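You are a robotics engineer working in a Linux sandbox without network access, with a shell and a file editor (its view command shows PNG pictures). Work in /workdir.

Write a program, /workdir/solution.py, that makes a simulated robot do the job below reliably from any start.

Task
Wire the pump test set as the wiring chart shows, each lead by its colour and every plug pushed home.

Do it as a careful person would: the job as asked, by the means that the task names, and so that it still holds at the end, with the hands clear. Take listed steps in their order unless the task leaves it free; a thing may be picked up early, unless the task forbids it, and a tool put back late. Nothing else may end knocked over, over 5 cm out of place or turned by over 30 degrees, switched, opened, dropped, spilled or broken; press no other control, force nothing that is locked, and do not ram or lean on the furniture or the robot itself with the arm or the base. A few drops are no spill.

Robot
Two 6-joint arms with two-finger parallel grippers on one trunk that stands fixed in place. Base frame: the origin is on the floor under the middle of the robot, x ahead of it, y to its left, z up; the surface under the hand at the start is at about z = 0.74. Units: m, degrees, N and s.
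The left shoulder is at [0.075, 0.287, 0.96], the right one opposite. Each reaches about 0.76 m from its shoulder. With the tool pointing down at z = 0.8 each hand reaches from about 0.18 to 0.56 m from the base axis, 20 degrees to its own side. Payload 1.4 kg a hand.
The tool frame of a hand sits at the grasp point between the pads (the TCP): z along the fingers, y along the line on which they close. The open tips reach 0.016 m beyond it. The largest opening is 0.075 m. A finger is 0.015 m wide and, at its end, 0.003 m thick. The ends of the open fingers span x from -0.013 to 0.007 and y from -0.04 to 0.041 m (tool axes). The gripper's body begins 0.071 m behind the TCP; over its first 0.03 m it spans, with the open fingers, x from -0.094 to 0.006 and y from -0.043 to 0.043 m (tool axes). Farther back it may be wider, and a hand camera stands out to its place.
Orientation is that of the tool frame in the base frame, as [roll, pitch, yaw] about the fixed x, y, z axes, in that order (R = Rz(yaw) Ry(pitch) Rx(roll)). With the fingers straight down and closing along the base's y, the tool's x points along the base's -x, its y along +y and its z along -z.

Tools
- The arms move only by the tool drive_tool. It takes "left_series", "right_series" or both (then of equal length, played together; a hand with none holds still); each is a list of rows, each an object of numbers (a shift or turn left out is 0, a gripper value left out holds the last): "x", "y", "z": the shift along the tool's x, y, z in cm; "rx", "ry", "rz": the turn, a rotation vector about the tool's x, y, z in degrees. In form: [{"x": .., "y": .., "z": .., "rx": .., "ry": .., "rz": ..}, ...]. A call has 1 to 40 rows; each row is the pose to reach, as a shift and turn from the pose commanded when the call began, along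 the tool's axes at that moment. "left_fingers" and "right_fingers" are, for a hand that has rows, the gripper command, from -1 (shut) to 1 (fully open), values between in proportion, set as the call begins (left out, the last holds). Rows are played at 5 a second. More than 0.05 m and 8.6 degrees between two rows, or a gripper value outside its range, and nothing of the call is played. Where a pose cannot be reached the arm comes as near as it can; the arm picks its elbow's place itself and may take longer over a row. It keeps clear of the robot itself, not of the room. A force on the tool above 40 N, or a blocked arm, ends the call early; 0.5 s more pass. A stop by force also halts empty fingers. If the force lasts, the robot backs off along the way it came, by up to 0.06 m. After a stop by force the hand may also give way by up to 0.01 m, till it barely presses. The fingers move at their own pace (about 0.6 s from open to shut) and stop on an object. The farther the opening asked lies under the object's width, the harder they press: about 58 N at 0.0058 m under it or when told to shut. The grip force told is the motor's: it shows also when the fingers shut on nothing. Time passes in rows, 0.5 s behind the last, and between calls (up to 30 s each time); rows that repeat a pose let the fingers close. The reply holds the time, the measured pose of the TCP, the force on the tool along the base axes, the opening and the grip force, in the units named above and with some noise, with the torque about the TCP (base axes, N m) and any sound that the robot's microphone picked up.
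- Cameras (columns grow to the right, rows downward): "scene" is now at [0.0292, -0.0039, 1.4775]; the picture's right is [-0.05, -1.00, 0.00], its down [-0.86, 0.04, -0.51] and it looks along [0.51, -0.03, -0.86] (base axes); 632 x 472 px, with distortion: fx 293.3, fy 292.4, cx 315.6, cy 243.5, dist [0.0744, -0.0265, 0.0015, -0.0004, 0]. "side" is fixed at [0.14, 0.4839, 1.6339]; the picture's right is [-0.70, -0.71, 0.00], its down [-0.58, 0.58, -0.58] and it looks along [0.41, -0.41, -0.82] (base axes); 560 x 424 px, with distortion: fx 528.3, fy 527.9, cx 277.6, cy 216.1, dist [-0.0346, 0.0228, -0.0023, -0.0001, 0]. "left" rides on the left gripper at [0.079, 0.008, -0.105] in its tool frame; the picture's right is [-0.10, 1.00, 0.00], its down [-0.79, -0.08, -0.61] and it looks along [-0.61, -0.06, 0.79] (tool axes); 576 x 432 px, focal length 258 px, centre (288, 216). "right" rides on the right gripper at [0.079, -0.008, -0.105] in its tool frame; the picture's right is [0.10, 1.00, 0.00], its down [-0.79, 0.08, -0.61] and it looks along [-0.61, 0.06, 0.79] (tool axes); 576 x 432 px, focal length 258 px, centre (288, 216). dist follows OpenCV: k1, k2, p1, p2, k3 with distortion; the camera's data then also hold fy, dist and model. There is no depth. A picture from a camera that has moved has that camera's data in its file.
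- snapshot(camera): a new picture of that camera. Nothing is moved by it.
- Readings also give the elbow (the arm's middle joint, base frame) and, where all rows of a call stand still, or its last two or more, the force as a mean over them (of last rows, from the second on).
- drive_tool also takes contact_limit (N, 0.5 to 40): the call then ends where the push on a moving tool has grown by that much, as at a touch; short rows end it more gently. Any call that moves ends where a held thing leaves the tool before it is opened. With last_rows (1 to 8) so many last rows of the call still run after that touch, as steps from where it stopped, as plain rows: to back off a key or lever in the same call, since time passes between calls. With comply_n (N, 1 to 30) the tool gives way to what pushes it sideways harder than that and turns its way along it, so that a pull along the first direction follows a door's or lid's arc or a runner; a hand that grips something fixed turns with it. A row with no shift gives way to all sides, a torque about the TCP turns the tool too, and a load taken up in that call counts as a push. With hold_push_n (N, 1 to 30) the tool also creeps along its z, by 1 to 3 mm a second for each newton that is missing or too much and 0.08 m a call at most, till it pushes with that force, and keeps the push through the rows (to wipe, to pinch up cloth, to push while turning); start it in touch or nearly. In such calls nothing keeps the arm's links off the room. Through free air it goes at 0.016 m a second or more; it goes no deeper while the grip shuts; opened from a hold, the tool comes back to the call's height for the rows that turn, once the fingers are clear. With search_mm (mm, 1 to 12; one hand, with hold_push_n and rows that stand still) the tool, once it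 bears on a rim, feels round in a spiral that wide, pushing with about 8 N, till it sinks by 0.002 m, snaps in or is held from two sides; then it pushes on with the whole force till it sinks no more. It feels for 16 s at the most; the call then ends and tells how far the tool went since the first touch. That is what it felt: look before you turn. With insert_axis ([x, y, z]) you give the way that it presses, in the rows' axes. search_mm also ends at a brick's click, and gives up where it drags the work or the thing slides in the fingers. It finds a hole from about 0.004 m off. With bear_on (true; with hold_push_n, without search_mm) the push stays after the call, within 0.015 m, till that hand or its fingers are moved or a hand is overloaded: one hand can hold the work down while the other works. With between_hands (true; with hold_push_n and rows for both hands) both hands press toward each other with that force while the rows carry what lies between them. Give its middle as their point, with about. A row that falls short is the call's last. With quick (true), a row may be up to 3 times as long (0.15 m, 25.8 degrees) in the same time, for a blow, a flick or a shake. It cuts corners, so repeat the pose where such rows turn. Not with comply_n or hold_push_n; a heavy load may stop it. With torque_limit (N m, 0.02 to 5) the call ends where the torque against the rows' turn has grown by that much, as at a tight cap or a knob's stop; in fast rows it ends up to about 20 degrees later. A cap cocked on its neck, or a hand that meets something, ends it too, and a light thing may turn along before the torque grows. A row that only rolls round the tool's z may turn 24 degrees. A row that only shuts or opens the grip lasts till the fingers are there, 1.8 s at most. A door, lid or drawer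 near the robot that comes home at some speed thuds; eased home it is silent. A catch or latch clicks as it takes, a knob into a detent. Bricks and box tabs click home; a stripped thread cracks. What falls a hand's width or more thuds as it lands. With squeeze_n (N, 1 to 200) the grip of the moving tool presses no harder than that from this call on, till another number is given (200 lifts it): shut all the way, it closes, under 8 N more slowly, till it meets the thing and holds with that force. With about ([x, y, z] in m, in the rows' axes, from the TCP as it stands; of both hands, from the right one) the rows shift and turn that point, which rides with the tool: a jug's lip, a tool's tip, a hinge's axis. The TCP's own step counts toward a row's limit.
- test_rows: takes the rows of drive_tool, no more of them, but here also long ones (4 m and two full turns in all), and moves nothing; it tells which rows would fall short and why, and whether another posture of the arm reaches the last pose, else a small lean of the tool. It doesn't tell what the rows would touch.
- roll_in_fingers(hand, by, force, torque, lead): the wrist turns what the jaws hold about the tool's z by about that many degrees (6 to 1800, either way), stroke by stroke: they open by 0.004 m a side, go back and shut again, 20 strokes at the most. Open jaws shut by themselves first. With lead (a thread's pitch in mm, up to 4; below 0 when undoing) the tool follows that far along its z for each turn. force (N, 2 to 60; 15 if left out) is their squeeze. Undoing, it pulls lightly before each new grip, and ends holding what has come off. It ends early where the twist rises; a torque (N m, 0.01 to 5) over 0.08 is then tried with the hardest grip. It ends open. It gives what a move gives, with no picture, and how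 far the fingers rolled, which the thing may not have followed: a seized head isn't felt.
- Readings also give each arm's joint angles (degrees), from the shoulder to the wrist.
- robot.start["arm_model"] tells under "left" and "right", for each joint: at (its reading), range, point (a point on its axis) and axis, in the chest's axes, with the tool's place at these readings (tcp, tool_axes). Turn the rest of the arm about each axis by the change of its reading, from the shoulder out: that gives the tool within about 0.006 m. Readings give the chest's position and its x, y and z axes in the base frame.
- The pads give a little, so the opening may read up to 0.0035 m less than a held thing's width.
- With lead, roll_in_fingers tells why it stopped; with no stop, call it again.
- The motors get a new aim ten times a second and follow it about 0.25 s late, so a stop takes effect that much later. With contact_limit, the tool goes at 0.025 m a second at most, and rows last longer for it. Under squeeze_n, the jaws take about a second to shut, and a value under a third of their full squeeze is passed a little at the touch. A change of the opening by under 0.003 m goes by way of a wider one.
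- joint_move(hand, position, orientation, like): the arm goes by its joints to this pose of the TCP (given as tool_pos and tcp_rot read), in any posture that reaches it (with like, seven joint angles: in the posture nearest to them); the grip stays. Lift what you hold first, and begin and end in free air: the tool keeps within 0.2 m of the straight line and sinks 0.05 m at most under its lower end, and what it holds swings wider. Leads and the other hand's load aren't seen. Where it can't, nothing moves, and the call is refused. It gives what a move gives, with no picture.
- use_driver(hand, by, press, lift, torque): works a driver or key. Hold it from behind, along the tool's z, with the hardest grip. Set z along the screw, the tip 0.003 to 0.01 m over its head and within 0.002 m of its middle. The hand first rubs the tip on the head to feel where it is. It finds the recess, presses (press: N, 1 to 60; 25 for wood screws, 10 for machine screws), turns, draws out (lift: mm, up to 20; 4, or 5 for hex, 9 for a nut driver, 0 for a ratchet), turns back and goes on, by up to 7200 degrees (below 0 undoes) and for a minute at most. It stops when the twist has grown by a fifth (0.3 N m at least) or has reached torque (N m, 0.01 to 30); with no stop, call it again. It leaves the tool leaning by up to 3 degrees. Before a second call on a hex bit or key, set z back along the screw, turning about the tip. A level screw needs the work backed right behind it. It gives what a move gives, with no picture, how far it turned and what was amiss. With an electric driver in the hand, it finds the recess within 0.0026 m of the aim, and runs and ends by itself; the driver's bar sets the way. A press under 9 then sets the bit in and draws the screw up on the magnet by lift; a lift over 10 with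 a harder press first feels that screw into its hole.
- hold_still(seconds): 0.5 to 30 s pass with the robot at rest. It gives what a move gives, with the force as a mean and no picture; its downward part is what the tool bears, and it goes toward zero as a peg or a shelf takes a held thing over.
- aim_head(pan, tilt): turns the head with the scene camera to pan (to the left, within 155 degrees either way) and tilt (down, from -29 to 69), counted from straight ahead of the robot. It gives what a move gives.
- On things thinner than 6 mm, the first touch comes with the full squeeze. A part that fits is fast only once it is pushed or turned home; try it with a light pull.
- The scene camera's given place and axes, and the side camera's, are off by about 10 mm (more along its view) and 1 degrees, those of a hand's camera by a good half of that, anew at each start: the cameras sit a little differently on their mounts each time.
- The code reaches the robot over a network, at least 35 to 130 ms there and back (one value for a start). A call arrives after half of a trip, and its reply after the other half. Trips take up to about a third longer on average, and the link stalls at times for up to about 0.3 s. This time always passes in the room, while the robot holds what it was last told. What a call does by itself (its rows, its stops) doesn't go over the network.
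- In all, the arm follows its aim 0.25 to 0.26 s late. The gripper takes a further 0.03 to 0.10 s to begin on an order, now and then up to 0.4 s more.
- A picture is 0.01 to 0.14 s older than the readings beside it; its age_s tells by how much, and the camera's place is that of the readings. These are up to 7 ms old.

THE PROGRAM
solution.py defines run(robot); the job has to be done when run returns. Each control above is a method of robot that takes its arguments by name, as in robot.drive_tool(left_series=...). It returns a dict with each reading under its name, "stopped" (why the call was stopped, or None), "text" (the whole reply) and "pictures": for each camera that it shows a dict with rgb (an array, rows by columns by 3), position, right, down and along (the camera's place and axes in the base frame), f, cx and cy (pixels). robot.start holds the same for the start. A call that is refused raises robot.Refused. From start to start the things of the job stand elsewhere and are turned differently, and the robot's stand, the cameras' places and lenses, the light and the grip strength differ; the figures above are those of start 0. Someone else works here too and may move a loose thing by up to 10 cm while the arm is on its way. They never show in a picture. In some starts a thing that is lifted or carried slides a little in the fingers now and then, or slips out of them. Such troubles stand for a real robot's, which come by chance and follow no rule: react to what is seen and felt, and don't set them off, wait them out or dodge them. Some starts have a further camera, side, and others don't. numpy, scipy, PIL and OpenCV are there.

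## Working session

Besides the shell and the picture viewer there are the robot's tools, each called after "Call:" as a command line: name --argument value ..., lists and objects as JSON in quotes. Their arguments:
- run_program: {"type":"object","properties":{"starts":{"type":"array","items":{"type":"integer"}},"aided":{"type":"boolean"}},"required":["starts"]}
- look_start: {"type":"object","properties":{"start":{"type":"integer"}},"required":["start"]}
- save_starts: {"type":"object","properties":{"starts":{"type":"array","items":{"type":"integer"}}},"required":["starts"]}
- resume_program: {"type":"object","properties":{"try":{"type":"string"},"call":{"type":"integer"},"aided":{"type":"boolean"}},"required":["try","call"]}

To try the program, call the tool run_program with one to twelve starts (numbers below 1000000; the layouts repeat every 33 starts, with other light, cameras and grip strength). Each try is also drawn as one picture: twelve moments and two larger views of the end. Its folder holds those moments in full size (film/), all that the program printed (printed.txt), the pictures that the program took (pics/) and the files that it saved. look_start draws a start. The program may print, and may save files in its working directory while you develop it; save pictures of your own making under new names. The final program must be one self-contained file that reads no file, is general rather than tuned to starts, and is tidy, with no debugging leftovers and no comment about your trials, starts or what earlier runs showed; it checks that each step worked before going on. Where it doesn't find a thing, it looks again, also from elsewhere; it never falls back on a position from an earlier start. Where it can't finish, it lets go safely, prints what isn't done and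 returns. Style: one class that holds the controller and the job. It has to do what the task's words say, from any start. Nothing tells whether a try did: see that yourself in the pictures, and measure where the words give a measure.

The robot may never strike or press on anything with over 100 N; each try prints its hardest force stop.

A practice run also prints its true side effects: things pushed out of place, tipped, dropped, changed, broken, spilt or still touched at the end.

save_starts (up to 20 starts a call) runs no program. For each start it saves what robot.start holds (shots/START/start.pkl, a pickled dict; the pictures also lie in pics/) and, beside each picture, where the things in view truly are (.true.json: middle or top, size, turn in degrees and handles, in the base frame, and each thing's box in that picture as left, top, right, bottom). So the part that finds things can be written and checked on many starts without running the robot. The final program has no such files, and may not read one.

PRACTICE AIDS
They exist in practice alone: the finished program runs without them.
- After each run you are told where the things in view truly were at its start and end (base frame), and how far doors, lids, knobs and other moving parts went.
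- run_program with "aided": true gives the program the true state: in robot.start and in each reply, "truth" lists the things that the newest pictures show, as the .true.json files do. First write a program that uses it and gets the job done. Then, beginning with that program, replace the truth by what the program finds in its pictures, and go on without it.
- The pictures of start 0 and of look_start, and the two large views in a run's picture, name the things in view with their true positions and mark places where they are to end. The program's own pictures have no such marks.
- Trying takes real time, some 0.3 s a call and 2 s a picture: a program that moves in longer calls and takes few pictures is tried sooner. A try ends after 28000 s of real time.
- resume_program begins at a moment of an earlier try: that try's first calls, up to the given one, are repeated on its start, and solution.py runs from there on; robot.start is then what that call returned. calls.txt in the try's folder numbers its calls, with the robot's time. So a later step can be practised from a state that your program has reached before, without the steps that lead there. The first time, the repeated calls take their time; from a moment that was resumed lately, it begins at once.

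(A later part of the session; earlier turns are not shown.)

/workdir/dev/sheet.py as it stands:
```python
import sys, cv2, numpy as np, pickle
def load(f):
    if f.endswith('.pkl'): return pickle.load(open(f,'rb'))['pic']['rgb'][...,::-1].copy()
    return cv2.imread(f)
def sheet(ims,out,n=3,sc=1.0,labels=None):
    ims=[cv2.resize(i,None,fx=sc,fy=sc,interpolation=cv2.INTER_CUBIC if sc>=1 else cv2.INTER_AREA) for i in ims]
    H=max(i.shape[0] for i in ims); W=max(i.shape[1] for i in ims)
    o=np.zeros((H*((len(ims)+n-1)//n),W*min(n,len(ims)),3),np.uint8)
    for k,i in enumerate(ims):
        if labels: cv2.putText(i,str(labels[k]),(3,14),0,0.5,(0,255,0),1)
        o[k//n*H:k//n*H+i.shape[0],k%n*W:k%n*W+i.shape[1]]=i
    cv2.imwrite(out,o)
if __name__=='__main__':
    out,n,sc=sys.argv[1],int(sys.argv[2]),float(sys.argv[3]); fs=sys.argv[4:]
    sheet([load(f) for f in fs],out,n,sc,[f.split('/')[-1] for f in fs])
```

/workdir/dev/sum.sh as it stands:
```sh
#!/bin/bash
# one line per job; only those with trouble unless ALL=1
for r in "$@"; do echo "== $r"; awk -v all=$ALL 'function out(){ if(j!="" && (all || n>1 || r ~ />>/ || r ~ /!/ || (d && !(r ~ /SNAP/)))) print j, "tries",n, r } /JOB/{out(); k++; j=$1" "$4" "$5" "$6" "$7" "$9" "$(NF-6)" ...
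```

Call:
run_program --starts '[36,39,44,48,49,50,52,28,29,30,31,32]' --aided true

```text
start 36: the program ran to its end; ended at 1067 s after 825 calls; force stops 0; side effects: none; picture: runs/033_start36/film.png
truly, at the start (base frame, m): blue patch lead middle [0.257, -0.13, 0.743]; blue plug middle [0.269, 0.098, 0.746], turned -3.0 degrees; blue plug middle [0.244, -0.358, 0.746], turned -3.0 degrees; red patch lead middle [0.4, -0.008, 0.745]; red plug middle [0.294, 0.191, 0.746], turned 32.0 degrees; red plug middle [0.429, -0.225, 0.746], turned -13.0 degrees; yellow patch lead middle [0.395, -0.099, 0.744]; yellow plug middle [0.449, 0.121, 0.746], turned 170.0 degrees; yellow plug middle [0.358, -0.322, 0.746], turned -3.0 degrees; black patch lead middle [0.377, 0.011, 0.746]; black plug middle [0.379, 0.238, 0.746], turned -4.0 degrees; black plug middle [0.343, -0.213, 0.746], turned -18.0 degrees; brown patch lead middle [0.387, -0.1, 0.743]; brown plug middle [0.391, 0.128, 0.747], turned 0.0 degrees; brown plug middle [0.398, -0.328, 0.746], turned 1.0 degrees
truly, at the end (base frame, m): blue patch lead middle [0.334, -0.186, 0.764]; blue plug middle [0.448, -0.09, 0.785], turned -90.0 degrees; blue plug middle [0.448, -0.268, 0.785], turned 90.0 degrees; red patch lead middle [0.338, 0.132, 0.764]; red plug middle [0.448, 0.241, 0.785], turned -90.0 degrees; red plug middle [0.448, 0.05, 0.785], turned -91.0 degrees; yellow patch lead middle [0.333, -0.223, 0.766]; yellow plug middle [0.447, -0.13, 0.785], turned 88.0 degrees; yellow plug middle [0.448, -0.31, 0.785], turned 89.0 degrees; black patch lead middle [0.335, 0.103, 0.766]; black plug middle [0.448, 0.199, 0.785], turned -91.0 degrees; black plug middle [0.448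, 0.01, 0.785], turned 90.0 degrees; brown patch lead middle [0.359, -0.203, 0.771]; brown plug middle [0.448, -0.05, 0.785], turned -89.0 degrees; brown plug middle [0.448, -0.352, 0.785], turned 89.0 degrees; torn diaphragm middle [0.289, 0.544, 0.749], turned -14.0 degrees
All five leads are plugged in as the chart shows.
calls 824 done 10 cpu 152

start 39: the program ran to its end; ended at 1122 s after 778 calls; force stops 1, the hardest at 40 N; side effects: none; picture: runs/033_start39/film.png
truly, at the start (base frame, m): blue patch lead middle [0.397, -0.137, 0.746]; blue plug middle [0.44, 0.086, 0.746], turned -7.0 degrees; blue plug middle [0.332, -0.355, 0.746], turned -20.0 degrees; red patch lead middle [0.415, 0.088, 0.745]; red plug middle [0.395, 0.316, 0.747], turned 4.0 degrees; red plug middle [0.422, -0.14, 0.746], turned -177.0 degrees; yellow patch lead middle [0.318, -0.039, 0.743]; yellow plug middle [0.314, 0.189, 0.746], turned 1.0 degrees; yellow plug middle [0.323, -0.267, 0.746], turned 1.0 degrees; black patch lead middle [0.359, 0.047, 0.743]; black plug middle [0.354, 0.274, 0.746], turned 1.0 degrees; black plug middle [0.367, -0.181, 0.746], turned 4.0 degrees; brown patch lead middle [0.406, -0.065, 0.743]; brown plug middle [0.424, 0.162, 0.746], turned -178.0 degrees; brown plug middle [0.385, -0.291, 0.746], turned -4.0 degrees; torn diaphragm middle [0.29, 0.59, 0.749], turned -20.0 degrees
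truly, at the end (base frame, m): blue patch lead middle [0.334, -0.135, 0.764]; blue plug middle [0.448, -0.04, 0.785], turned -90.0 degrees; blue plug middle [0.448, -0.218, 0.785], turned 90.0 degrees; red patch lead middle [0.335, 0.198, 0.766]; red plug middle [0.448, 0.291, 0.785], turned -90.0 degrees; red plug middle [0.448, 0.1, 0.785], turned -90.0 degrees; yellow patch lead middle [0.333, -0.176, 0.766]; yellow plug middle [0.448, -0.08, 0.785], turned -90.0 degrees; yellow plug middle [0.448, -0.26, 0.785], turned 89.0 degrees; black patch lead middle [0.335, 0.15, 0.765]; black plug middle [0.448, 0.249, 0.785], turned -91.0 degrees; black plug middle [0.448, 0.06, 0.785], turned 90.0 degrees; brown patch lead middle [0.359, -0.151, 0.769]; brown plug middle [0.448, 0.0, 0.785], turned 89.0 degrees; brown plug middle [0.448, -0.302, 0.785], turned 89.0 degrees; torn diaphragm middle [0.29, 0.59, 0.749], turned -20.0 degrees
All five leads are plugged in as the chart shows.
calls 777 done 10 cpu 158

start 44: the program ran to its end; ended at 981 s after 675 calls; force stops 0; side effects: none; picture: runs/033_start44/film.png
truly, at the start (base frame, m): blue patch lead middle [0.252, -0.052, 0.743]; blue plug middle [0.243, 0.176, 0.746], turned 2.0 degrees; blue plug middle [0.26, -0.28, 0.746], turned 2.0 degrees; red patch lead middle [0.265, 0.099, 0.743]; red plug middle [0.244, 0.326, 0.746], turned 5.0 degrees; red plug middle [0.286, -0.128, 0.746], turned 5.0 degrees; yellow patch lead middle [0.342, -0.058, 0.743]; yellow plug middle [0.336, 0.17, 0.746], turned 2.0 degrees; yellow plug middle [0.349, -0.286, 0.746], turned 2.0 degrees; black patch lead middle [0.378, 0.11, 0.743]; black plug middle [0.358, 0.336, 0.746], turned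 7.0 degrees; black plug middle [0.391, -0.117, 0.746], turned 5.0 degrees; brown patch lead middle [0.406, 0.032, 0.743]; brown plug middle [0.384, 0.259, 0.746], turned 5.0 degrees; brown plug middle [0.427, -0.195, 0.746], turned 4.0 degrees
truly, at the end (base frame, m): blue patch lead middle [0.334, -0.134, 0.766]; blue plug middle [0.448, -0.04, 0.785], turned -90.0 degrees; blue plug middle [0.448, -0.218, 0.785], turned 89.0 degrees; red patch lead middle [0.335, 0.189, 0.765]; red plug middle [0.448, 0.291, 0.785], turned -87.0 degrees; red plug middle [0.448, 0.1, 0.785], turned 92.0 degrees; yellow patch lead middle [0.334, -0.176, 0.764]; yellow plug middle [0.448, -0.08, 0.785], turned -90.0 degrees; yellow plug middle [0.448, -0.26, 0.785], turned 89.0 degrees; black patch lead middle [0.335, 0.148, 0.765]; black plug middle [0.448, 0.249, 0.785], turned -90.0 degrees; black plug middle [0.448, 0.06, 0.785], turned 92.0 degrees; brown patch lead middle [0.359, -0.153, 0.77]; brown plug middle [0.448, 0.0, 0.785], turned -88.0 degrees; brown plug middle [0.448, -0.302, 0.785], turned 91.0 degrees; torn diaphragm middle [0.29, 0.59, 0.749], turned -20.0 degrees
All five leads are plugged in as the chart shows.
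calls 674 done 10 cpu 135

start 48: the program ran to its end; ended at 1043 s after 727 calls; force stops 0; side effects: none; picture: runs/033_start48/film.png
truly, at the start (base frame, m): blue patch lead middle [0.303, -0.146, 0.743]; blue plug middle [0.291, 0.082, 0.746], turned 3.0 degrees; blue plug middle [0.316, -0.373, 0.746], turned 3.0 degrees; red patch lead middle [0.324, 0.099, 0.743]; red plug middle [0.306, 0.326, 0.746], turned 4.0 degrees; red plug middle [0.342, -0.129, 0.746], turned 4.0 degrees; yellow patch lead middle [0.366, 0.01, 0.743]; yellow plug middle [0.365, 0.238, 0.746], turned 0.0 degrees; yellow plug middle [0.368, -0.218, 0.746], turned 0.0 degrees; black patch lead middle [0.388, 0.096, 0.743]; black plug middle [0.375, 0.324, 0.746], turned 3.0 degrees; black plug middle [0.4, -0.131, 0.746], turned 3.0 degrees; brown patch lead middle [0.467, 0.045, 0.743]; brown plug middle [0.467, 0.273, 0.746], turned 0.0 degrees; brown plug middle [0.467, -0.183, 0.746], turned 0.0 degrees
truly, at the end (base frame, m): blue patch lead middle [0.383, -0.134, 0.766]; blue plug middle [0.498, -0.04, 0.785], turned -90.0 degrees; blue plug middle [0.498, -0.218, 0.785], turned 90.0 degrees; red patch lead middle [0.391, 0.179, 0.772]; red plug middle [0.498, 0.291, 0.785], turned -90.0 degrees; red plug middle [0.498, 0.1, 0.785], turned -92.0 degrees; yellow patch lead middle [0.384, -0.176, 0.764]; yellow plug middle [0.498, -0.08, 0.785], turned -88.0 degrees; yellow plug middle [0.498, -0.26, 0.785], turned 89.0 degrees; black patch lead middle [0.39, 0.13, 0.766]; black plug middle [0.497, 0.249, 0.785], turned -90.0 degrees; black plug middle [0.498, 0.06, 0.785], turned 91.0 degrees; brown patch lead middle [0.409, -0.153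, 0.77]; brown plug middle [0.498, 0.0, 0.785], turned -89.0 degrees; brown plug middle [0.498, -0.302, 0.785], turned 91.0 degrees; torn diaphragm middle [0.34, 0.59, 0.749], turned -20.0 degrees
All five leads are plugged in as the chart shows.
calls 726 done 10 cpu 130

start 49: the program ran to its end; ended at 944 s after 718 calls; force stops 0; side effects: none; picture: runs/033_start49/film.png
truly, at the start (base frame, m): blue patch lead middle [0.311, -0.093, 0.743]; blue plug middle [0.296, 0.134, 0.746], turned 4.0 degrees; blue plug middle [0.326, -0.321, 0.746], turned 4.0 degrees; red patch lead middle [0.322, 0.073, 0.743]; red plug middle [0.315, 0.301, 0.746], turned 2.0 degrees; red plug middle [0.329, -0.154, 0.746], turned 2.0 degrees; yellow patch lead middle [0.433, -0.081, 0.743]; yellow plug middle [0.491, 0.139, 0.746], turned -14.0 degrees; yellow plug middle [0.377, -0.302, 0.746], turned -14.0 degrees; black patch lead middle [0.433, 0.105, 0.743]; black plug middle [0.462, 0.332, 0.746], turned -7.0 degrees; black plug middle [0.403, -0.121, 0.746], turned -8.0 degrees; brown patch lead middle [0.443, -0.04, 0.744]; brown plug middle [0.441, 0.188, 0.747], turned 1.0 degrees; brown plug middle [0.441, -0.268, 0.746], turned -5.0 degrees
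truly, at the end (base frame, m): blue patch lead middle [0.383, -0.134, 0.765]; blue plug middle [0.498, -0.04, 0.785], turned -88.0 degrees; blue plug middle [0.498, -0.218, 0.785], turned 89.0 degrees; red patch lead middle [0.385, 0.19, 0.766]; red plug middle [0.498, 0.291, 0.785], turned -91.0 degrees; red plug middle [0.498, 0.1, 0.785], turned 90.0 degrees; yellow patch lead middle [0.384, -0.176, 0.764]; yellow plug middle [0.498, -0.08, 0.785], turned -89.0 degrees; yellow plug middle [0.498, -0.26, 0.785], turned 91.0 degrees; black patch lead middle [0.385, 0.149, 0.764]; black plug middle [0.498, 0.249, 0.785], turned -90.0 degrees; black plug middle [0.498, 0.06, 0.785], turned 90.0 degrees; brown patch lead middle [0.409, -0.153, 0.769]; brown plug middle [0.498, 0.0, 0.785], turned -88.0 degrees; brown plug middle [0.498, -0.302, 0.785], turned 92.0 degrees; torn diaphragm middle [0.34, 0.59, 0.749], turned -20.0 degrees
All five leads are plugged in as the chart shows.
calls 717 done 10 cpu 134

start 50: the program ran to its end; ended at 820 s after 571 calls; force stops 0; side effects: none; picture: runs/033_start50/film.png
truly, at the start (base frame, m): blue patch lead middle [0.278, -0.142, 0.743]; blue plug middle [0.272, 0.086, 0.746], turned 2.0 degrees; blue plug middle [0.285, -0.369, 0.746], turned 2.0 degrees; red patch lead middle [0.299, 0.073, 0.743]; red plug middle [0.309, 0.301, 0.746], turned -3.0 degrees; red plug middle [0.288, -0.154, 0.746], turned -3.0 degrees; yellow patch lead middle [0.336, -0.109, 0.743]; yellow plug middle [0.331, 0.119, 0.746], turned 1.0 degrees; yellow plug middle [0.341, -0.337, 0.746], turned 1.0 degrees; black patch lead middle [0.35, -0.028, 0.743]; black plug middle [0.346, 0.2, 0.746], turned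 1.0 degrees; black plug middle [0.354, -0.256, 0.746], turned 1.0 degrees; brown patch lead middle [0.403, -0.143, 0.743]; brown plug middle [0.397, 0.085, 0.746], turned 2.0 degrees; brown plug middle [0.41, -0.371, 0.746], turned 2.0 degrees
truly, at the end (base frame, m): blue patch lead middle [0.333, -0.184, 0.765]; blue plug middle [0.448, -0.09, 0.785], turned -88.0 degrees; blue plug middle [0.448, -0.268, 0.785], turned 89.0 degrees; red patch lead middle [0.335, 0.139, 0.765]; red plug middle [0.448, 0.241, 0.785], turned -90.0 degrees; red plug middle [0.448, 0.05, 0.785], turned 92.0 degrees; yellow patch lead middle [0.334, -0.226, 0.764]; yellow plug middle [0.448, -0.13, 0.785], turned -90.0 degrees; yellow plug middle [0.448, -0.31, 0.785], turned 90.0 degrees; black patch lead middle [0.335, 0.099, 0.764]; black plug middle [0.448, 0.199, 0.785], turned -90.0 degrees; black plug middle [0.448, 0.01, 0.785], turned 91.0 degrees; brown patch lead middle [0.359, -0.203, 0.77]; brown plug middle [0.448, -0.05, 0.785], turned -89.0 degrees; brown plug middle [0.448, -0.352, 0.785], turned 89.0 degrees; torn diaphragm middle [0.29, 0.54, 0.749], turned -20.0 degrees
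All five leads are plugged in as the chart shows.
calls 570 done 10 cpu 101

start 52: the program ran to its end; ended at 1354 s after 1047 calls; force stops 0; side effects: none; picture: runs/033_start52/film.png
truly, at the start (base frame, m): blue patch lead middle [0.302, -0.011, 0.743]; blue plug middle [0.309, 0.217, 0.746], turned -2.0 degrees; blue plug middle [0.295, -0.239, 0.746], turned -2.0 degrees; red patch lead middle [0.349, 0.027, 0.743]; red plug middle [0.361, 0.254, 0.746], turned -3.0 degrees; red plug middle [0.337, -0.201, 0.746], turned -3.0 degrees; yellow patch lead middle [0.36, -0.136, 0.743]; yellow plug middle [0.384, 0.09, 0.746], turned -6.0 degrees; yellow plug middle [0.336, -0.363, 0.746], turned -6.0 degrees; black patch lead middle [0.461, 0.109, 0.743]; black plug middle [0.448, 0.337, 0.746], turned 4.0 degrees; black plug middle [0.477, -0.118, 0.747], turned 6.0 degrees; brown patch lead middle [0.472, -0.06, 0.743]; brown plug middle [0.447, 0.165, 0.747], turned 11.0 degrees; brown plug middle [0.483, -0.288, 0.746], turned 3.0 degrees
truly, at the end (base frame, m): blue patch lead middle [0.477, -0.194, 0.783]; blue plug middle [0.498, -0.09, 0.785], turned 90.0 degrees; blue plug middle [0.498, -0.268, 0.785], turned 90.0 degrees; red patch lead middle [0.385, 0.139, 0.765]; red plug middle [0.498, 0.241, 0.785], turned -89.0 degrees; red plug middle [0.498, 0.05, 0.785], turned 90.0 degrees; yellow patch lead middle [0.384, -0.225, 0.764]; yellow plug middle [0.498, -0.13, 0.785], turned -89.0 degrees; yellow plug middle [0.498, -0.31, 0.785], turned 89.0 degrees; black patch lead middle [0.385, 0.099, 0.764]; black plug middle [0.498, 0.199, 0.785], turned -90.0 degrees; black plug middle [0.498, 0.01, 0.785],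 turned 91.0 degrees; brown patch lead middle [0.409, -0.203, 0.77]; brown plug middle [0.498, -0.05, 0.785], turned -89.0 degrees; brown plug middle [0.498, -0.352, 0.785], turned 91.0 degrees; torn diaphragm middle [0.34, 0.54, 0.749], turned -20.0 degrees
All five leads are plugged in as the chart shows.
calls 1046 done 10 cpu 183

start 28: the program ran to its end; ended at 885 s after 699 calls; force stops 0; side effects: none; picture: runs/033_start28/film.png
truly, at the start (base frame, m): blue patch lead middle [0.315, -0.229, 0.743]; blue plug middle [0.323, -0.001, 0.746], turned -2.0 degrees; blue plug middle [0.308, -0.457, 0.746], turned -2.0 degrees; red patch lead middle [0.341, -0.075, 0.743]; red plug middle [0.346, 0.153, 0.746], turned -1.0 degrees; red plug middle [0.336, -0.302, 0.746], turned -1.0 degrees; yellow patch lead middle [0.397, -0.159, 0.743]; yellow plug middle [0.382, 0.068, 0.746], turned 4.0 degrees; yellow plug middle [0.412, -0.387, 0.746], turned 4.0 degrees; black patch lead middle [0.455, -0.021, 0.743]; black plug middle [0.451, 0.207, 0.746], turned -1.0 degrees; black plug middle [0.455, -0.249, 0.746], turned -1.0 degrees; brown patch lead middle [0.476, -0.137, 0.743]; brown plug middle [0.502, 0.089, 0.746], turned -14.0 degrees; brown plug middle [0.478, -0.364, 0.746], turned 2.0 degrees
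truly, at the end (base frame, m): blue patch lead middle [0.383, -0.234, 0.766]; blue plug middle [0.498, -0.14, 0.785], turned -90.0 degrees; blue plug middle [0.498, -0.318, 0.785], turned 89.0 degrees; red patch lead middle [0.385, 0.089, 0.765]; red plug middle [0.498, 0.191, 0.785], turned -87.0 degrees; red plug middle [0.498, 0.0, 0.785], turned 90.0 degrees; yellow patch lead middle [0.384, -0.276, 0.764]; yellow plug middle [0.498, -0.18, 0.785], turned -90.0 degrees; yellow plug middle [0.498, -0.36, 0.785], turned 89.0 degrees; black patch lead middle [0.385, 0.051, 0.763]; black plug middle [0.498, 0.149, 0.785], turned -90.0 degrees; black plug middle [0.498, -0.04, 0.785], turned 91.0 degrees; brown patch lead middle [0.409, -0.253, 0.77]; brown plug middle [0.498, -0.1, 0.785], turned -89.0 degrees; brown plug middle [0.498, -0.402, 0.785], turned 92.0 degrees; torn diaphragm middle [0.34, 0.49, 0.749], turned -20.0 degrees
All five leads are plugged in as the chart shows.
calls 698 done 10 cpu 107

start 29: the program ran to its end; ended at 1028 s after 760 calls; force stops 0; side effects: none; picture: runs/033_start29/film.png
truly, at the start (base frame, m): blue patch lead middle [0.256, 0.023, 0.743]; blue plug middle [0.255, 0.251, 0.746], turned 0.0 degrees; blue plug middle [0.256, -0.205, 0.746], turned 0.0 degrees; red patch lead middle [0.295, 0.0, 0.743]; red plug middle [0.295, 0.228, 0.746], turned 0.0 degrees; red plug middle [0.295, -0.228, 0.746], turned 0.0 degrees; yellow patch lead middle [0.347, -0.095, 0.743]; yellow plug middle [0.331, 0.133, 0.746], turned 4.0 degrees; yellow plug middle [0.363, -0.322, 0.746], turned 4.0 degrees; black patch lead middle [0.383, 0.014, 0.743]; black plug middle [0.404, 0.241, 0.746], turned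 -5.0 degrees; black plug middle [0.362, -0.213, 0.746], turned -5.0 degrees; brown patch lead middle [0.418, -0.095, 0.743]; brown plug middle [0.416, 0.133, 0.746], turned 1.0 degrees; brown plug middle [0.42, -0.323, 0.746], turned 1.0 degrees
truly, at the end (base frame, m): blue patch lead middle [0.334, -0.187, 0.763]; blue plug middle [0.448, -0.09, 0.785], turned -90.0 degrees; blue plug middle [0.448, -0.268, 0.785], turned 91.0 degrees; red patch lead middle [0.335, 0.139, 0.765]; red plug middle [0.448, 0.241, 0.785], turned -91.0 degrees; red plug middle [0.448, 0.05, 0.785], turned 91.0 degrees; yellow patch lead middle [0.334, -0.226, 0.765]; yellow plug middle [0.448, -0.13, 0.785], turned -90.0 degrees; yellow plug middle [0.448, -0.31, 0.785], turned 90.0 degrees; black patch lead middle [0.339, 0.094, 0.763]; black plug middle [0.448, 0.199, 0.785], turned -90.0 degrees; black plug middle [0.448, 0.01, 0.785], turned 92.0 degrees; brown patch lead middle [0.358, -0.203, 0.774]; brown plug middle [0.448, -0.05, 0.785], turned -90.0 degrees; brown plug middle [0.448, -0.352, 0.785], turned 90.0 degrees; torn diaphragm middle [0.29, 0.54, 0.749], turned -20.0 degrees
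All five leads are plugged in as the chart shows.
calls 759 done 10 cpu 147

start 30: the program ran to its end; ended at 1071 s after 822 calls; force stops 0; side effects: none; picture: runs/033_start30/film.png
truly, at the start (base frame, m): blue patch lead middle [0.326, -0.125, 0.743]; blue plug middle [0.312, 0.101, 0.746], turned 5.0 degrees; blue plug middle [0.332, -0.353, 0.746], turned 2.0 degrees; red patch lead middle [0.346, 0.042, 0.744]; red plug middle [0.333, 0.267, 0.746], turned 6.0 degrees; red plug middle [0.33, -0.184, 0.747], turned -6.0 degrees; yellow patch lead middle [0.388, -0.095, 0.743]; yellow plug middle [0.375, 0.132, 0.746], turned 3.0 degrees; yellow plug middle [0.401, -0.323, 0.746], turned 3.0 degrees; black patch lead middle [0.406, -0.008, 0.743]; black plug middle [0.408, 0.22, 0.746], turned 0.0 degrees; black plug middle [0.405, -0.236, 0.746], turned 0.0 degrees; brown patch lead middle [0.463, 0.029, 0.743]; brown plug middle [0.464, 0.257, 0.746], turned 0.0 degrees; brown plug middle [0.461, -0.199, 0.746], turned 0.0 degrees
truly, at the end (base frame, m): blue patch lead middle [0.383, -0.134, 0.766]; blue plug middle [0.498, -0.04, 0.785], turned -90.0 degrees; blue plug middle [0.498, -0.218, 0.785], turned 89.0 degrees; red patch lead middle [0.385, 0.189, 0.765]; red plug middle [0.498, 0.291, 0.785], turned -87.0 degrees; red plug middle [0.498, 0.1, 0.785], turned 90.0 degrees; yellow patch lead middle [0.384, -0.176, 0.765]; yellow plug middle [0.498, -0.08, 0.785], turned -89.0 degrees; yellow plug middle [0.498, -0.26, 0.785], turned 90.0 degrees; black patch lead middle [0.385, 0.149, 0.763]; black plug middle [0.498, 0.249, 0.785], turned -88.0 degrees; black plug middle [0.498, 0.06, 0.785], turned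 91.0 degrees; brown patch lead middle [0.409, -0.153, 0.77]; brown plug middle [0.498, 0.0, 0.785], turned -90.0 degrees; brown plug middle [0.498, -0.302, 0.785], turned 92.0 degrees; torn diaphragm middle [0.34, 0.59, 0.749], turned -20.0 degrees
All five leads are plugged in as the chart shows.
calls 821 done 10 cpu 149

start 31: the program ran to its end; ended at 1028 s after 771 calls; force stops 0; side effects: none; picture: runs/033_start31/film.png
truly, at the start (base frame, m): blue patch lead middle [0.362, -0.245, 0.744]; blue plug middle [0.298, -0.028, 0.747], turned 19.0 degrees; blue plug middle [0.417, -0.465, 0.746], turned 15.0 degrees; red patch lead middle [0.37, 0.021, 0.743]; red plug middle [0.397, 0.247, 0.746], turned -7.0 degrees; red plug middle [0.353, -0.206, 0.747], turned 0.0 degrees; yellow patch lead middle [0.331, -0.104, 0.743]; yellow plug middle [0.313, 0.123, 0.746], turned 5.0 degrees; yellow plug middle [0.35, -0.331, 0.746], turned 6.0 degrees; black patch lead middle [0.464, -0.035, 0.743]; black plug middle [0.458, 0.193, 0.746], turned -3.0 degrees; black plug middle [0.473, -0.263, 0.746], turned 2.0 degrees; brown patch lead middle [0.435, -0.109, 0.743]; brown plug middle [0.484, 0.113, 0.747], turned -21.0 degrees; brown plug middle [0.399, -0.334, 0.746], turned -9.0 degrees; torn diaphragm middle [0.34, 0.49, 0.749], turned -20.0 degrees
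truly, at the end (base frame, m): blue patch lead middle [0.385, -0.239, 0.766]; blue plug middle [0.498, -0.14, 0.785], turned -89.0 degrees; blue plug middle [0.498, -0.318, 0.785], turned 90.0 degrees; red patch lead middle [0.385, 0.09, 0.764]; red plug middle [0.498, 0.191, 0.785], turned -91.0 degrees; red plug middle [0.498, 0.0, 0.785], turned 90.0 degrees; yellow patch lead middle [0.385, -0.269, 0.765]; yellow plug middle [0.498, -0.18, 0.785], turned -90.0 degrees; yellow plug middle [0.498, -0.36, 0.785], turned 89.0 degrees; black patch lead middle [0.431, 0.003, 0.777]; black plug middle [0.498, -0.04, 0.785], turned -89.0 degrees; black plug middle [0.498, 0.148, 0.785], turned -89.0 degrees; brown patch lead middle [0.42, -0.232, 0.775]; brown plug middle [0.498, -0.1, 0.785], turned -90.0 degrees; brown plug middle [0.498, -0.402, 0.785], turned 89.0 degrees; torn diaphragm middle [0.34, 0.49, 0.749], turned -20.0 degrees
All five leads are plugged in as the chart shows.
calls 770 done 10 cpu 120

start 32: the program ran to its end; ended at 809 s after 595 calls; force stops 0; side effects: none; picture: runs/033_start32/film.png
truly, at the start (base frame, m): blue patch lead middle [0.291, -0.072, 0.743]; blue plug middle [0.295, 0.156, 0.746], turned -1.0 degrees; blue plug middle [0.287, -0.3, 0.746], turned -1.0 degrees; red patch lead middle [0.327, 0.061, 0.743]; red plug middle [0.322, 0.288, 0.746], turned 1.0 degrees; red plug middle [0.332, -0.167, 0.746], turned 1.0 degrees; yellow patch lead middle [0.374, -0.057, 0.743]; yellow plug middle [0.385, 0.171, 0.746], turned -3.0 degrees; yellow plug middle [0.363, -0.284, 0.746], turned -3.0 degrees; black patch lead middle [0.432, 0.113, 0.743]; black plug middle [0.47, 0.338, 0.746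], turned -10.0 degrees; black plug middle [0.394, -0.111, 0.746], turned -10.0 degrees; brown patch lead middle [0.438, -0.097, 0.743]; brown plug middle [0.449, 0.13, 0.746], turned -3.0 degrees; brown plug middle [0.428, -0.325, 0.746], turned -3.0 degrees
truly, at the end (base frame, m): blue patch lead middle [0.383, -0.134, 0.766]; blue plug middle [0.498, -0.04, 0.785], turned -89.0 degrees; blue plug middle [0.498, -0.218, 0.785], turned 89.0 degrees; red patch lead middle [0.385, 0.19, 0.765]; red plug middle [0.498, 0.291, 0.785], turned -88.0 degrees; red plug middle [0.498, 0.1, 0.785], turned 90.0 degrees; yellow patch lead middle [0.384, -0.176, 0.764]; yellow plug middle [0.498, -0.08, 0.785], turned -90.0 degrees; yellow plug middle [0.498, -0.26, 0.785], turned 89.0 degrees; black patch lead middle [0.385, 0.149, 0.764]; black plug middle [0.498, 0.249, 0.785], turned -90.0 degrees; black plug middle [0.498, 0.06, 0.785], turned 90.0 degrees; brown patch lead middle [0.409, -0.152, 0.77]; brown plug middle [0.498, 0.0, 0.785], turned -89.0 degrees; brown plug middle [0.498, -0.302, 0.785], turned 89.0 degrees; torn diaphragm middle [0.34, 0.59, 0.749], turned -20.0 degrees
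All five leads are plugged in as the chart shows.
calls 594 done 10 cpu 98
```

```bash
cd /workdir && cp -r src old/src_033 && dev/sum.sh $(ls runs | grep ^033_); grep -h -B4 -A2 'passed its limit' runs/033_*/log.txt | cut -c1-170
```

```text
== 033_start28
222 ('brown', 0) [479.9 -67.5 y86.3 right direct lean=-8 tries 2  SNAP
279 ('brown', 'last') [438.5 -446.8 y-68.7 right direct  tries 1  >>brown plug did not go into
656 ('blue', 'last') [356.8 -485.5 y-79.5 right direct  tries 1  SNAP >>leads are plugged in as the
16 jobs
== 033_start29
223 ('blue', 'draw') [313.3 -387.8 y-91.7 right lay  tries 0  !SLIP !SLIP >>right hand met something (stopped in
564 ('brown', 0) [394.9 -27.9 y80.2 right lay tilt=10 lean=-8 tries 0  >>brown plug is not as planned
567 ('brown', 0) [401.1 -21.5 y54.3 right direct lean=-8 tries 3  SNAP
716 ('red', 'last') [280.4 399.0 y79.6 left direct  tries 1  SNAP >>leads are plugged in as the
19 jobs
== 033_start30
239 ('black', 'draw') [345.3 448.7 y90.5 left lay  tries 0  >>left hand was held back. 
372 ('yellow', 'last') [402.2 -416.6 y-69.2 right direct  tries 0  >>yellow plug did not go into
418 ('yellow', 'last') [321.9 -424.9 y-85.8 right direct  tries 0  >>yellow plug did not go into
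773 ('blue', 'last') [355.3 -379.1 y-73.9 right direct  tries 1  SNAP >>leads are plugged in as the
20 jobs
== 033_start31
308 ('brown', 'last') [412.1 -440.7 y-60.8 right direct  tries 5  SNAP
419 ('black', 'last') [465.8 -241.7 y-51.7 right direct lean=8 tries 7  SNAP
727 ('red', 'last') [339.5 334.6 y78.1 left direct  tries 1  SNAP >>leads are plugged in as the
15 jobs
== 033_start32
549 ('blue', 'last') [352.3 -384.1 y-77.1 right direct  tries 1  SNAP >>leads are plugged in as the
15 jobs
== 033_start36
250 ('yellow', 0) [427.2 -36.9 y70.3 right direct lean=-8 tries 2  >>yellow plug did not go into
315 ('brown', 0) [387.5 -32.7 y-85.7 left direct  tries 0  >>brown plug is not as planned
349 ('red', 0) [386.6 -64.5 y-83.4 left direct  tries 0  >>red plug did not go into
503 ('black', 0) [366.9 -9.0 y-91.1 left direct lean=8 tries 0  >>black plug is not as planned
591 ('black', 0) [336.7 -14.4 y-66.1 left direct  tries 2  SNAP
781 ('yellow', 'last') [354.5 -464.0 y-61.2 right direct  tries 1  SNAP >>leads are plugged in as the
20 jobs
== 033_start39
176 ('blue', 'draw') [338.9 -366.1 y-109.3 right lay turn=15  tries 0  >>blue plug is not as planned
404 ('blue', 0) [418.6 -61.2 y54.0 right direct  tries 0  >>blue plug is not as planned
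446 ('red', 'last') [326.2 457.5 y75.9 left direct  tries 3  SNAP
733 ('yellow', 'last') [323.9 -430.0 y-73.8 right direct  tries 1  SNAP >>leads are plugged in as the
19 jobs
== 033_start44
290 ('black', 0) [335.8 39.0 y-94.6 left direct  tries 3  SNAP
526 ('red', 0) [259.8 39.7 y-99.7 left direct  tries 0  >>red plug is not as planned
637 ('red', 'last') [289.2 439.5 y76.2 left direct  tries 1  SNAP >>leads are plugged in as the
18 jobs
== 033_start48
319 ('black', 0) [376.9 47.7 y-86.0 left direct  tries 2  SNAP
484 ('red', 1) [358.0 691.7 y87.2 left direct  tries 0  >>red plug is not as planned
497 ('blue', 0) [278.2 19.4 y102.0 right direct  tries 3  SNAP
642 ('red', 'last') [261.6 157.2 y173.3 right direct turn=-15 lean=-8 tries 4  SNAP >>leads are plugged in as the
16 jobs
== 033_start49
127 ('brown', 'draw') [444.6 -276.4 y-96.1 right lay turn=15  tries 0  >>brown plug is not as planned
677 ('blue', 'last') [350.7 -380.1 y-76.2 right direct  tries 1  SNAP >>leads are plugged in as the
18 jobs
== 033_start50
397 ('red', 0) [299.2 -11.5 y-95.3 left direct  tries 2  SNAP
525 ('blue', 'last') [310.4 -445.9 y-77.0 right direct  tries 1  SNAP >>leads are plugged in as the
15 jobs
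== 033_start52
345 ('black', 0) [438.9 -18.2 y-86.1 left direct  tries 3  SNAP
491 ('brown', 'last') [419.7 -409.3 y-72.0 right direct  tries 0  >>brown plug did not go into
569 ('yellow', 0) [368.4 -32.4 y91.5 right direct  tries 2  SNAP
725 ('blue', 1) [385.0 -647.1 y-98.9 right direct  tries 0  >>blue plug is not as planned
744 ('blue', 0) [264.7 -154.2 y113.1 right direct  tries 2  SNAP
852 ('blue', 'last') [352.3 -413.8 y-125.1 right direct turn=15  tries 0  >>fingers did not come down beside
905 ('blue', 'last') [337.2 -423.2 y-136.0 right lay turn=180 tilt=10  tries 0  !POP
998 ('yellow', 'last') [426.7 -314.9 y-17.5 right direct  tries 1  SNAP >>leads are plugged in as the
23 jobs
292 t458   laid [332.0 523.2 746.3 y90.0 p0.0] wish [416.3 523.2 0.0 y90.0 p0.0]
294 t461   done 0
299 t471 survey 5 red[335 516 y90]1.66 red[386 38 y-81]1.56
299 t471 RELEASE right
300 t474      !! stopped in row 1 (right hand): the force on the tool passed its limit  None [0.5, -1.0, 0.8]
301 t475   done 0
307 t489 survey 6 brown[371 29 y91]1.56 brown[365 -457 y-90]1.55
```

View /workdir/runs/033_start52/film.png

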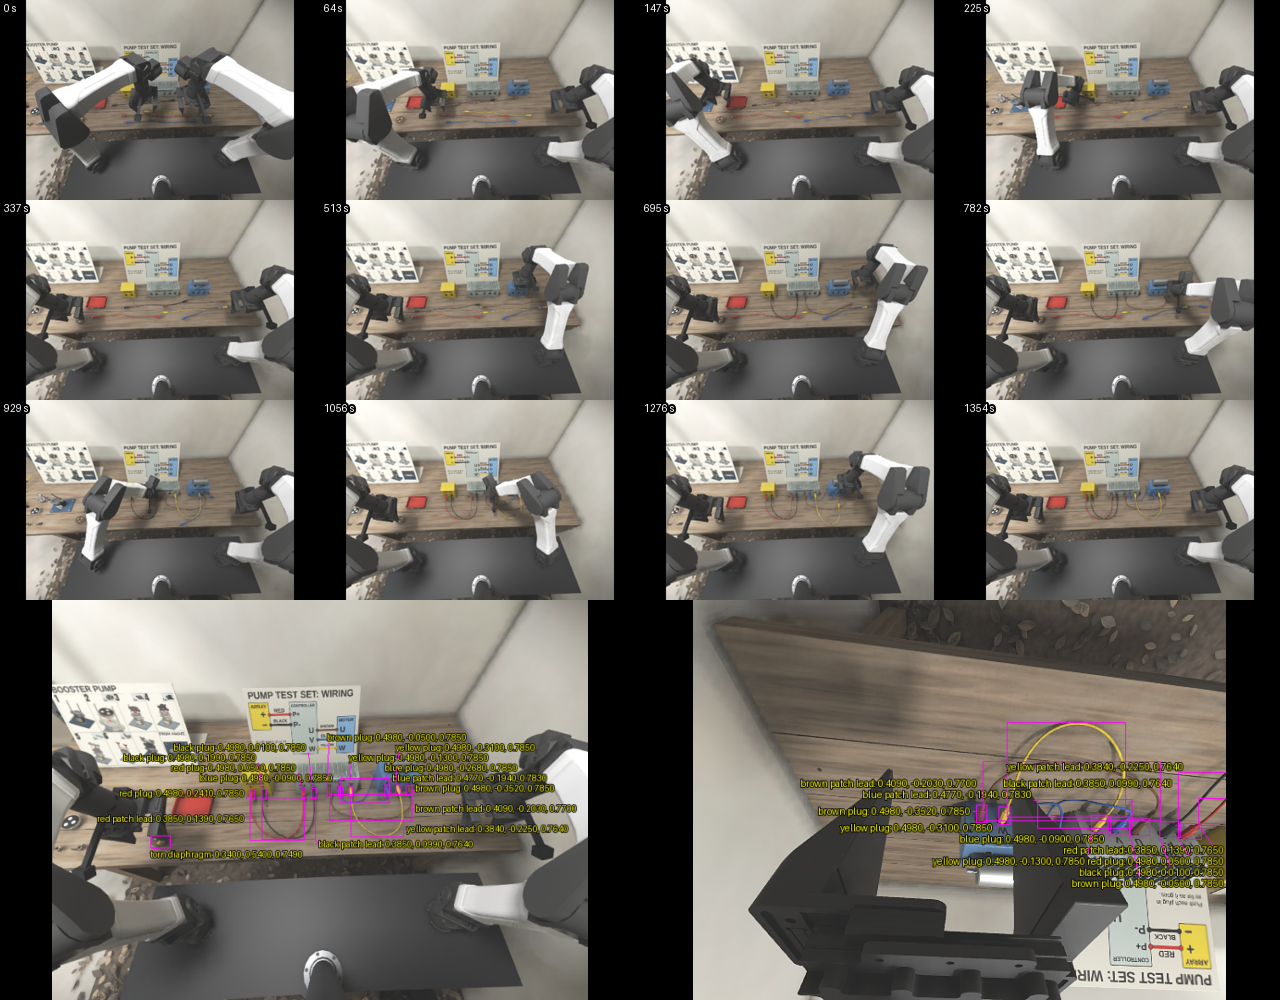

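```bash
cd /workdir && grep -E 'JOB|>>|survey|laid|HOLD|RELE|!!' runs/033_start48/log.txt | grep -v "changed by\|None \['snap\|snap" | cut -c1-190; cat dev/scenes.py | head -20; python3 dev/scenes.py 033_start48 0 16 4 1.0
```

```text
 34 t78 survey 24 black[395 -137 y-85]1.44 black[355 343 y94]1.44 brown[448 286 y92]1.65 brown[461 -187 y-90]1.48 red[286 337 y96]1.73 red[335 -134 y-85]1.58 yellow[361 -222 y-89]1.63 yellow
 35 t78 JOB ('blue', 'draw') [311.5 -380.3 746.2 y-85.7 p-0.0] right lay turn=0 tilt=37 lean=0 roll=0 cost=0
 55 t103   laid [349.1 -453.0 746.3 y-90.0 p-0.0] wish [277.8 -453.0 0.0 y-90.0 p-0.0]
 62 t116 survey 5 blue[280 25 y101]1.64 blue[355 -452 y-89]1.62
 63 t116 JOB ('red', 'draw') [285.5 337.0 746.7 y96.4 p0.0] left lay turn=-15 tilt=37 lean=0 roll=0 cost=4
 93 t152   laid [359.0 529.0 746.3 y90.0 p0.0] wish [335.0 529.0 0.0 y90.0 p0.0]
100 t165 survey 5 red[367 524 y89]1.63 red[313 47 y-99]1.61
101 t165 JOB ('yellow', 'draw') [361.3 -222.3 745.4 y-89.2 p-0.0] right lay turn=0 tilt=10 lean=0 roll=0 cost=4
124 t196   laid [388.6 -452.9 746.3 y-90.0 p-0.0] wish [346.6 -452.9 0.0 y-90.0 p-0.0]
131 t208 survey 5 yellow[356 29 y96]1.62 yellow[393 -452 y-89]1.50
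132 t208 JOB ('black', 'draw') [354.8 343.0 743.7 y94.5 p0.0] left lay turn=0 tilt=37 lean=0 roll=0 cost=0
158 t242   laid [338.8 529.5 746.3 y90.0 p0.0] wish [394.9 529.5 0.0 y90.0 p0.0]
188 t298 survey 28 black[376 47 y-86]1.61 black[348 529 y85]1.15
189 t298 JOB ('brown', 'draw') [461.1 -187.2 744.3 y-89.9 p-0.0] right lay turn=15 tilt=37 lean=8 roll=0 cost=6
213 t326   laid [429.0 -452.3 746.3 y-90.0 p-0.0] wish [448.3 -452.3 0.0 y-90.0 p-0.0]
220 t339 survey 5 brown[436 38 y89]1.52 brown[435 -445 y-90]1.42
244 t397 survey 24 brown[435 31 y90]1.61 brown[435 -445 y-89]1.41 blue[278 19 y102]1.64 blue[354 -452 y-90]1.60 yellow[393 -452 y-89]1.60 yellow[355 23 y96]1.58 red[320 208 y-92]1.63 red[358
245 t397 JOB ('brown', 0) [435.2 31.3 741.7 y89.6 p0.0] CONT U right direct turn=0 tilt=37 lean=0 roll=0 cost=0
284 t450 survey 3 brown[418 -350 y-71]1.52
285 t450 JOB ('brown', 'last') [418.2 -350.5 746.1 y-71.3 p-0.0] MOTO U right direct turn=0 tilt=37 lean=0 roll=0 cost=0
319 t493 JOB ('black', 0) [376.9 47.7 743.2 y-86.0 p-0.0] CONT P- left direct turn=0 tilt=37 lean=0 roll=0 cost=0
367 t559 survey 3 black[346 456 y80]1.52
368 t559 JOB ('black', 'last') [346.5 455.7 741.7 y80.3 p0.0] ARRA _ left direct turn=0 tilt=37 lean=0 roll=0 cost=0
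414 t615      !! stopped in row 10 (left hand): the arm was blocked; the commanded pose None [-1.5, 0.5, -4.8]
419 t623 JOB ('yellow', 0) [354.9 23.0 743.3 y96.2 p0.0] CONT W right direct turn=0 tilt=37 lean=0 roll=0 cost=0
453 t672 survey 3 yellow[392 -424 y-71]1.57
454 t672 JOB ('yellow', 'last') [391.7 -424.2 748.9 y-71.4 p-0.0] MOTO W right direct turn=0 tilt=37 lean=0 roll=0 cost=0
484 t713 JOB ('red', 1) [358.0 691.7 748.2 y87.2 p0.0] ARRA * left direct turn=0 tilt=37 lean=0 roll=0 cost=0
490 t724   >> Setback: the red plug is not as planned
496 t735 survey 5 red[294 153 y-120]1.65 red[372 611 y101]1.55
497 t735 JOB ('blue', 0) [278.2 19.4 744.3 y102.0 p0.0] CONT V right direct turn=0 tilt=37 lean=0 roll=0 cost=0
560 t818 survey 3 blue[346 -381 y-73]1.64
561 t818 JOB ('blue', 'last') [345.7 -381.3 742.8 y-72.5 p-0.0] MOTO V right direct turn=0 tilt=37 lean=0 roll=0 cost=0
593 t859 JOB ('red', 1) [372.4 610.9 742.1 y101.5 p0.0] ARRA * left direct turn=0 tilt=37 lean=0 roll=0 cost=0
641 t921 survey 3 red[262 157 y173]1.52
642 t921 JOB ('red', 'last') [261.6 157.2 746.9 y173.3 p0.0] CONT P+ right direct turn=-15 tilt=37 lean=-8 roll=0 cost=11
726 t1043   >> All five leads are plugged in as the chart shows.
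"""python3 dev/scenes.py run first last ncols scale -> v/a.png of the scene snapshots before each job"""
import sys,glob,os,re,cv2,numpy as np; sys.path.insert(0,'/workdir/dev')
from sheet import sheet
run,a,b,nc,sc=sys.argv[1],int(sys.argv[2]),int(sys.argv[3]),int(sys.argv[4]),float(sys.argv[5])
ps=sorted([f for f in glob.glob(f'/workdir/runs/{run}/pics/*_scene.png') if int(os.path.basename(f).split('_')[0])>0],key=lambda f:int(os.path.basename(f).split('_')[0]))
jobs=[' '.join([l.split()[0]]+[w.strip("(',)") for w in l.split()[3:5]]) for l in open(f'/workdir/runs/{run}/log.txt') if ' JOB ' in l]+['end']*9
sel=[(p,j) for p,j in zip(ps,jobs)][a:b]
sheet([cv2.imread(p)[150:335,70:560] for p,j in sel],'/workdir/v/a.png',nc,sc,[j for p,j in sel])
```

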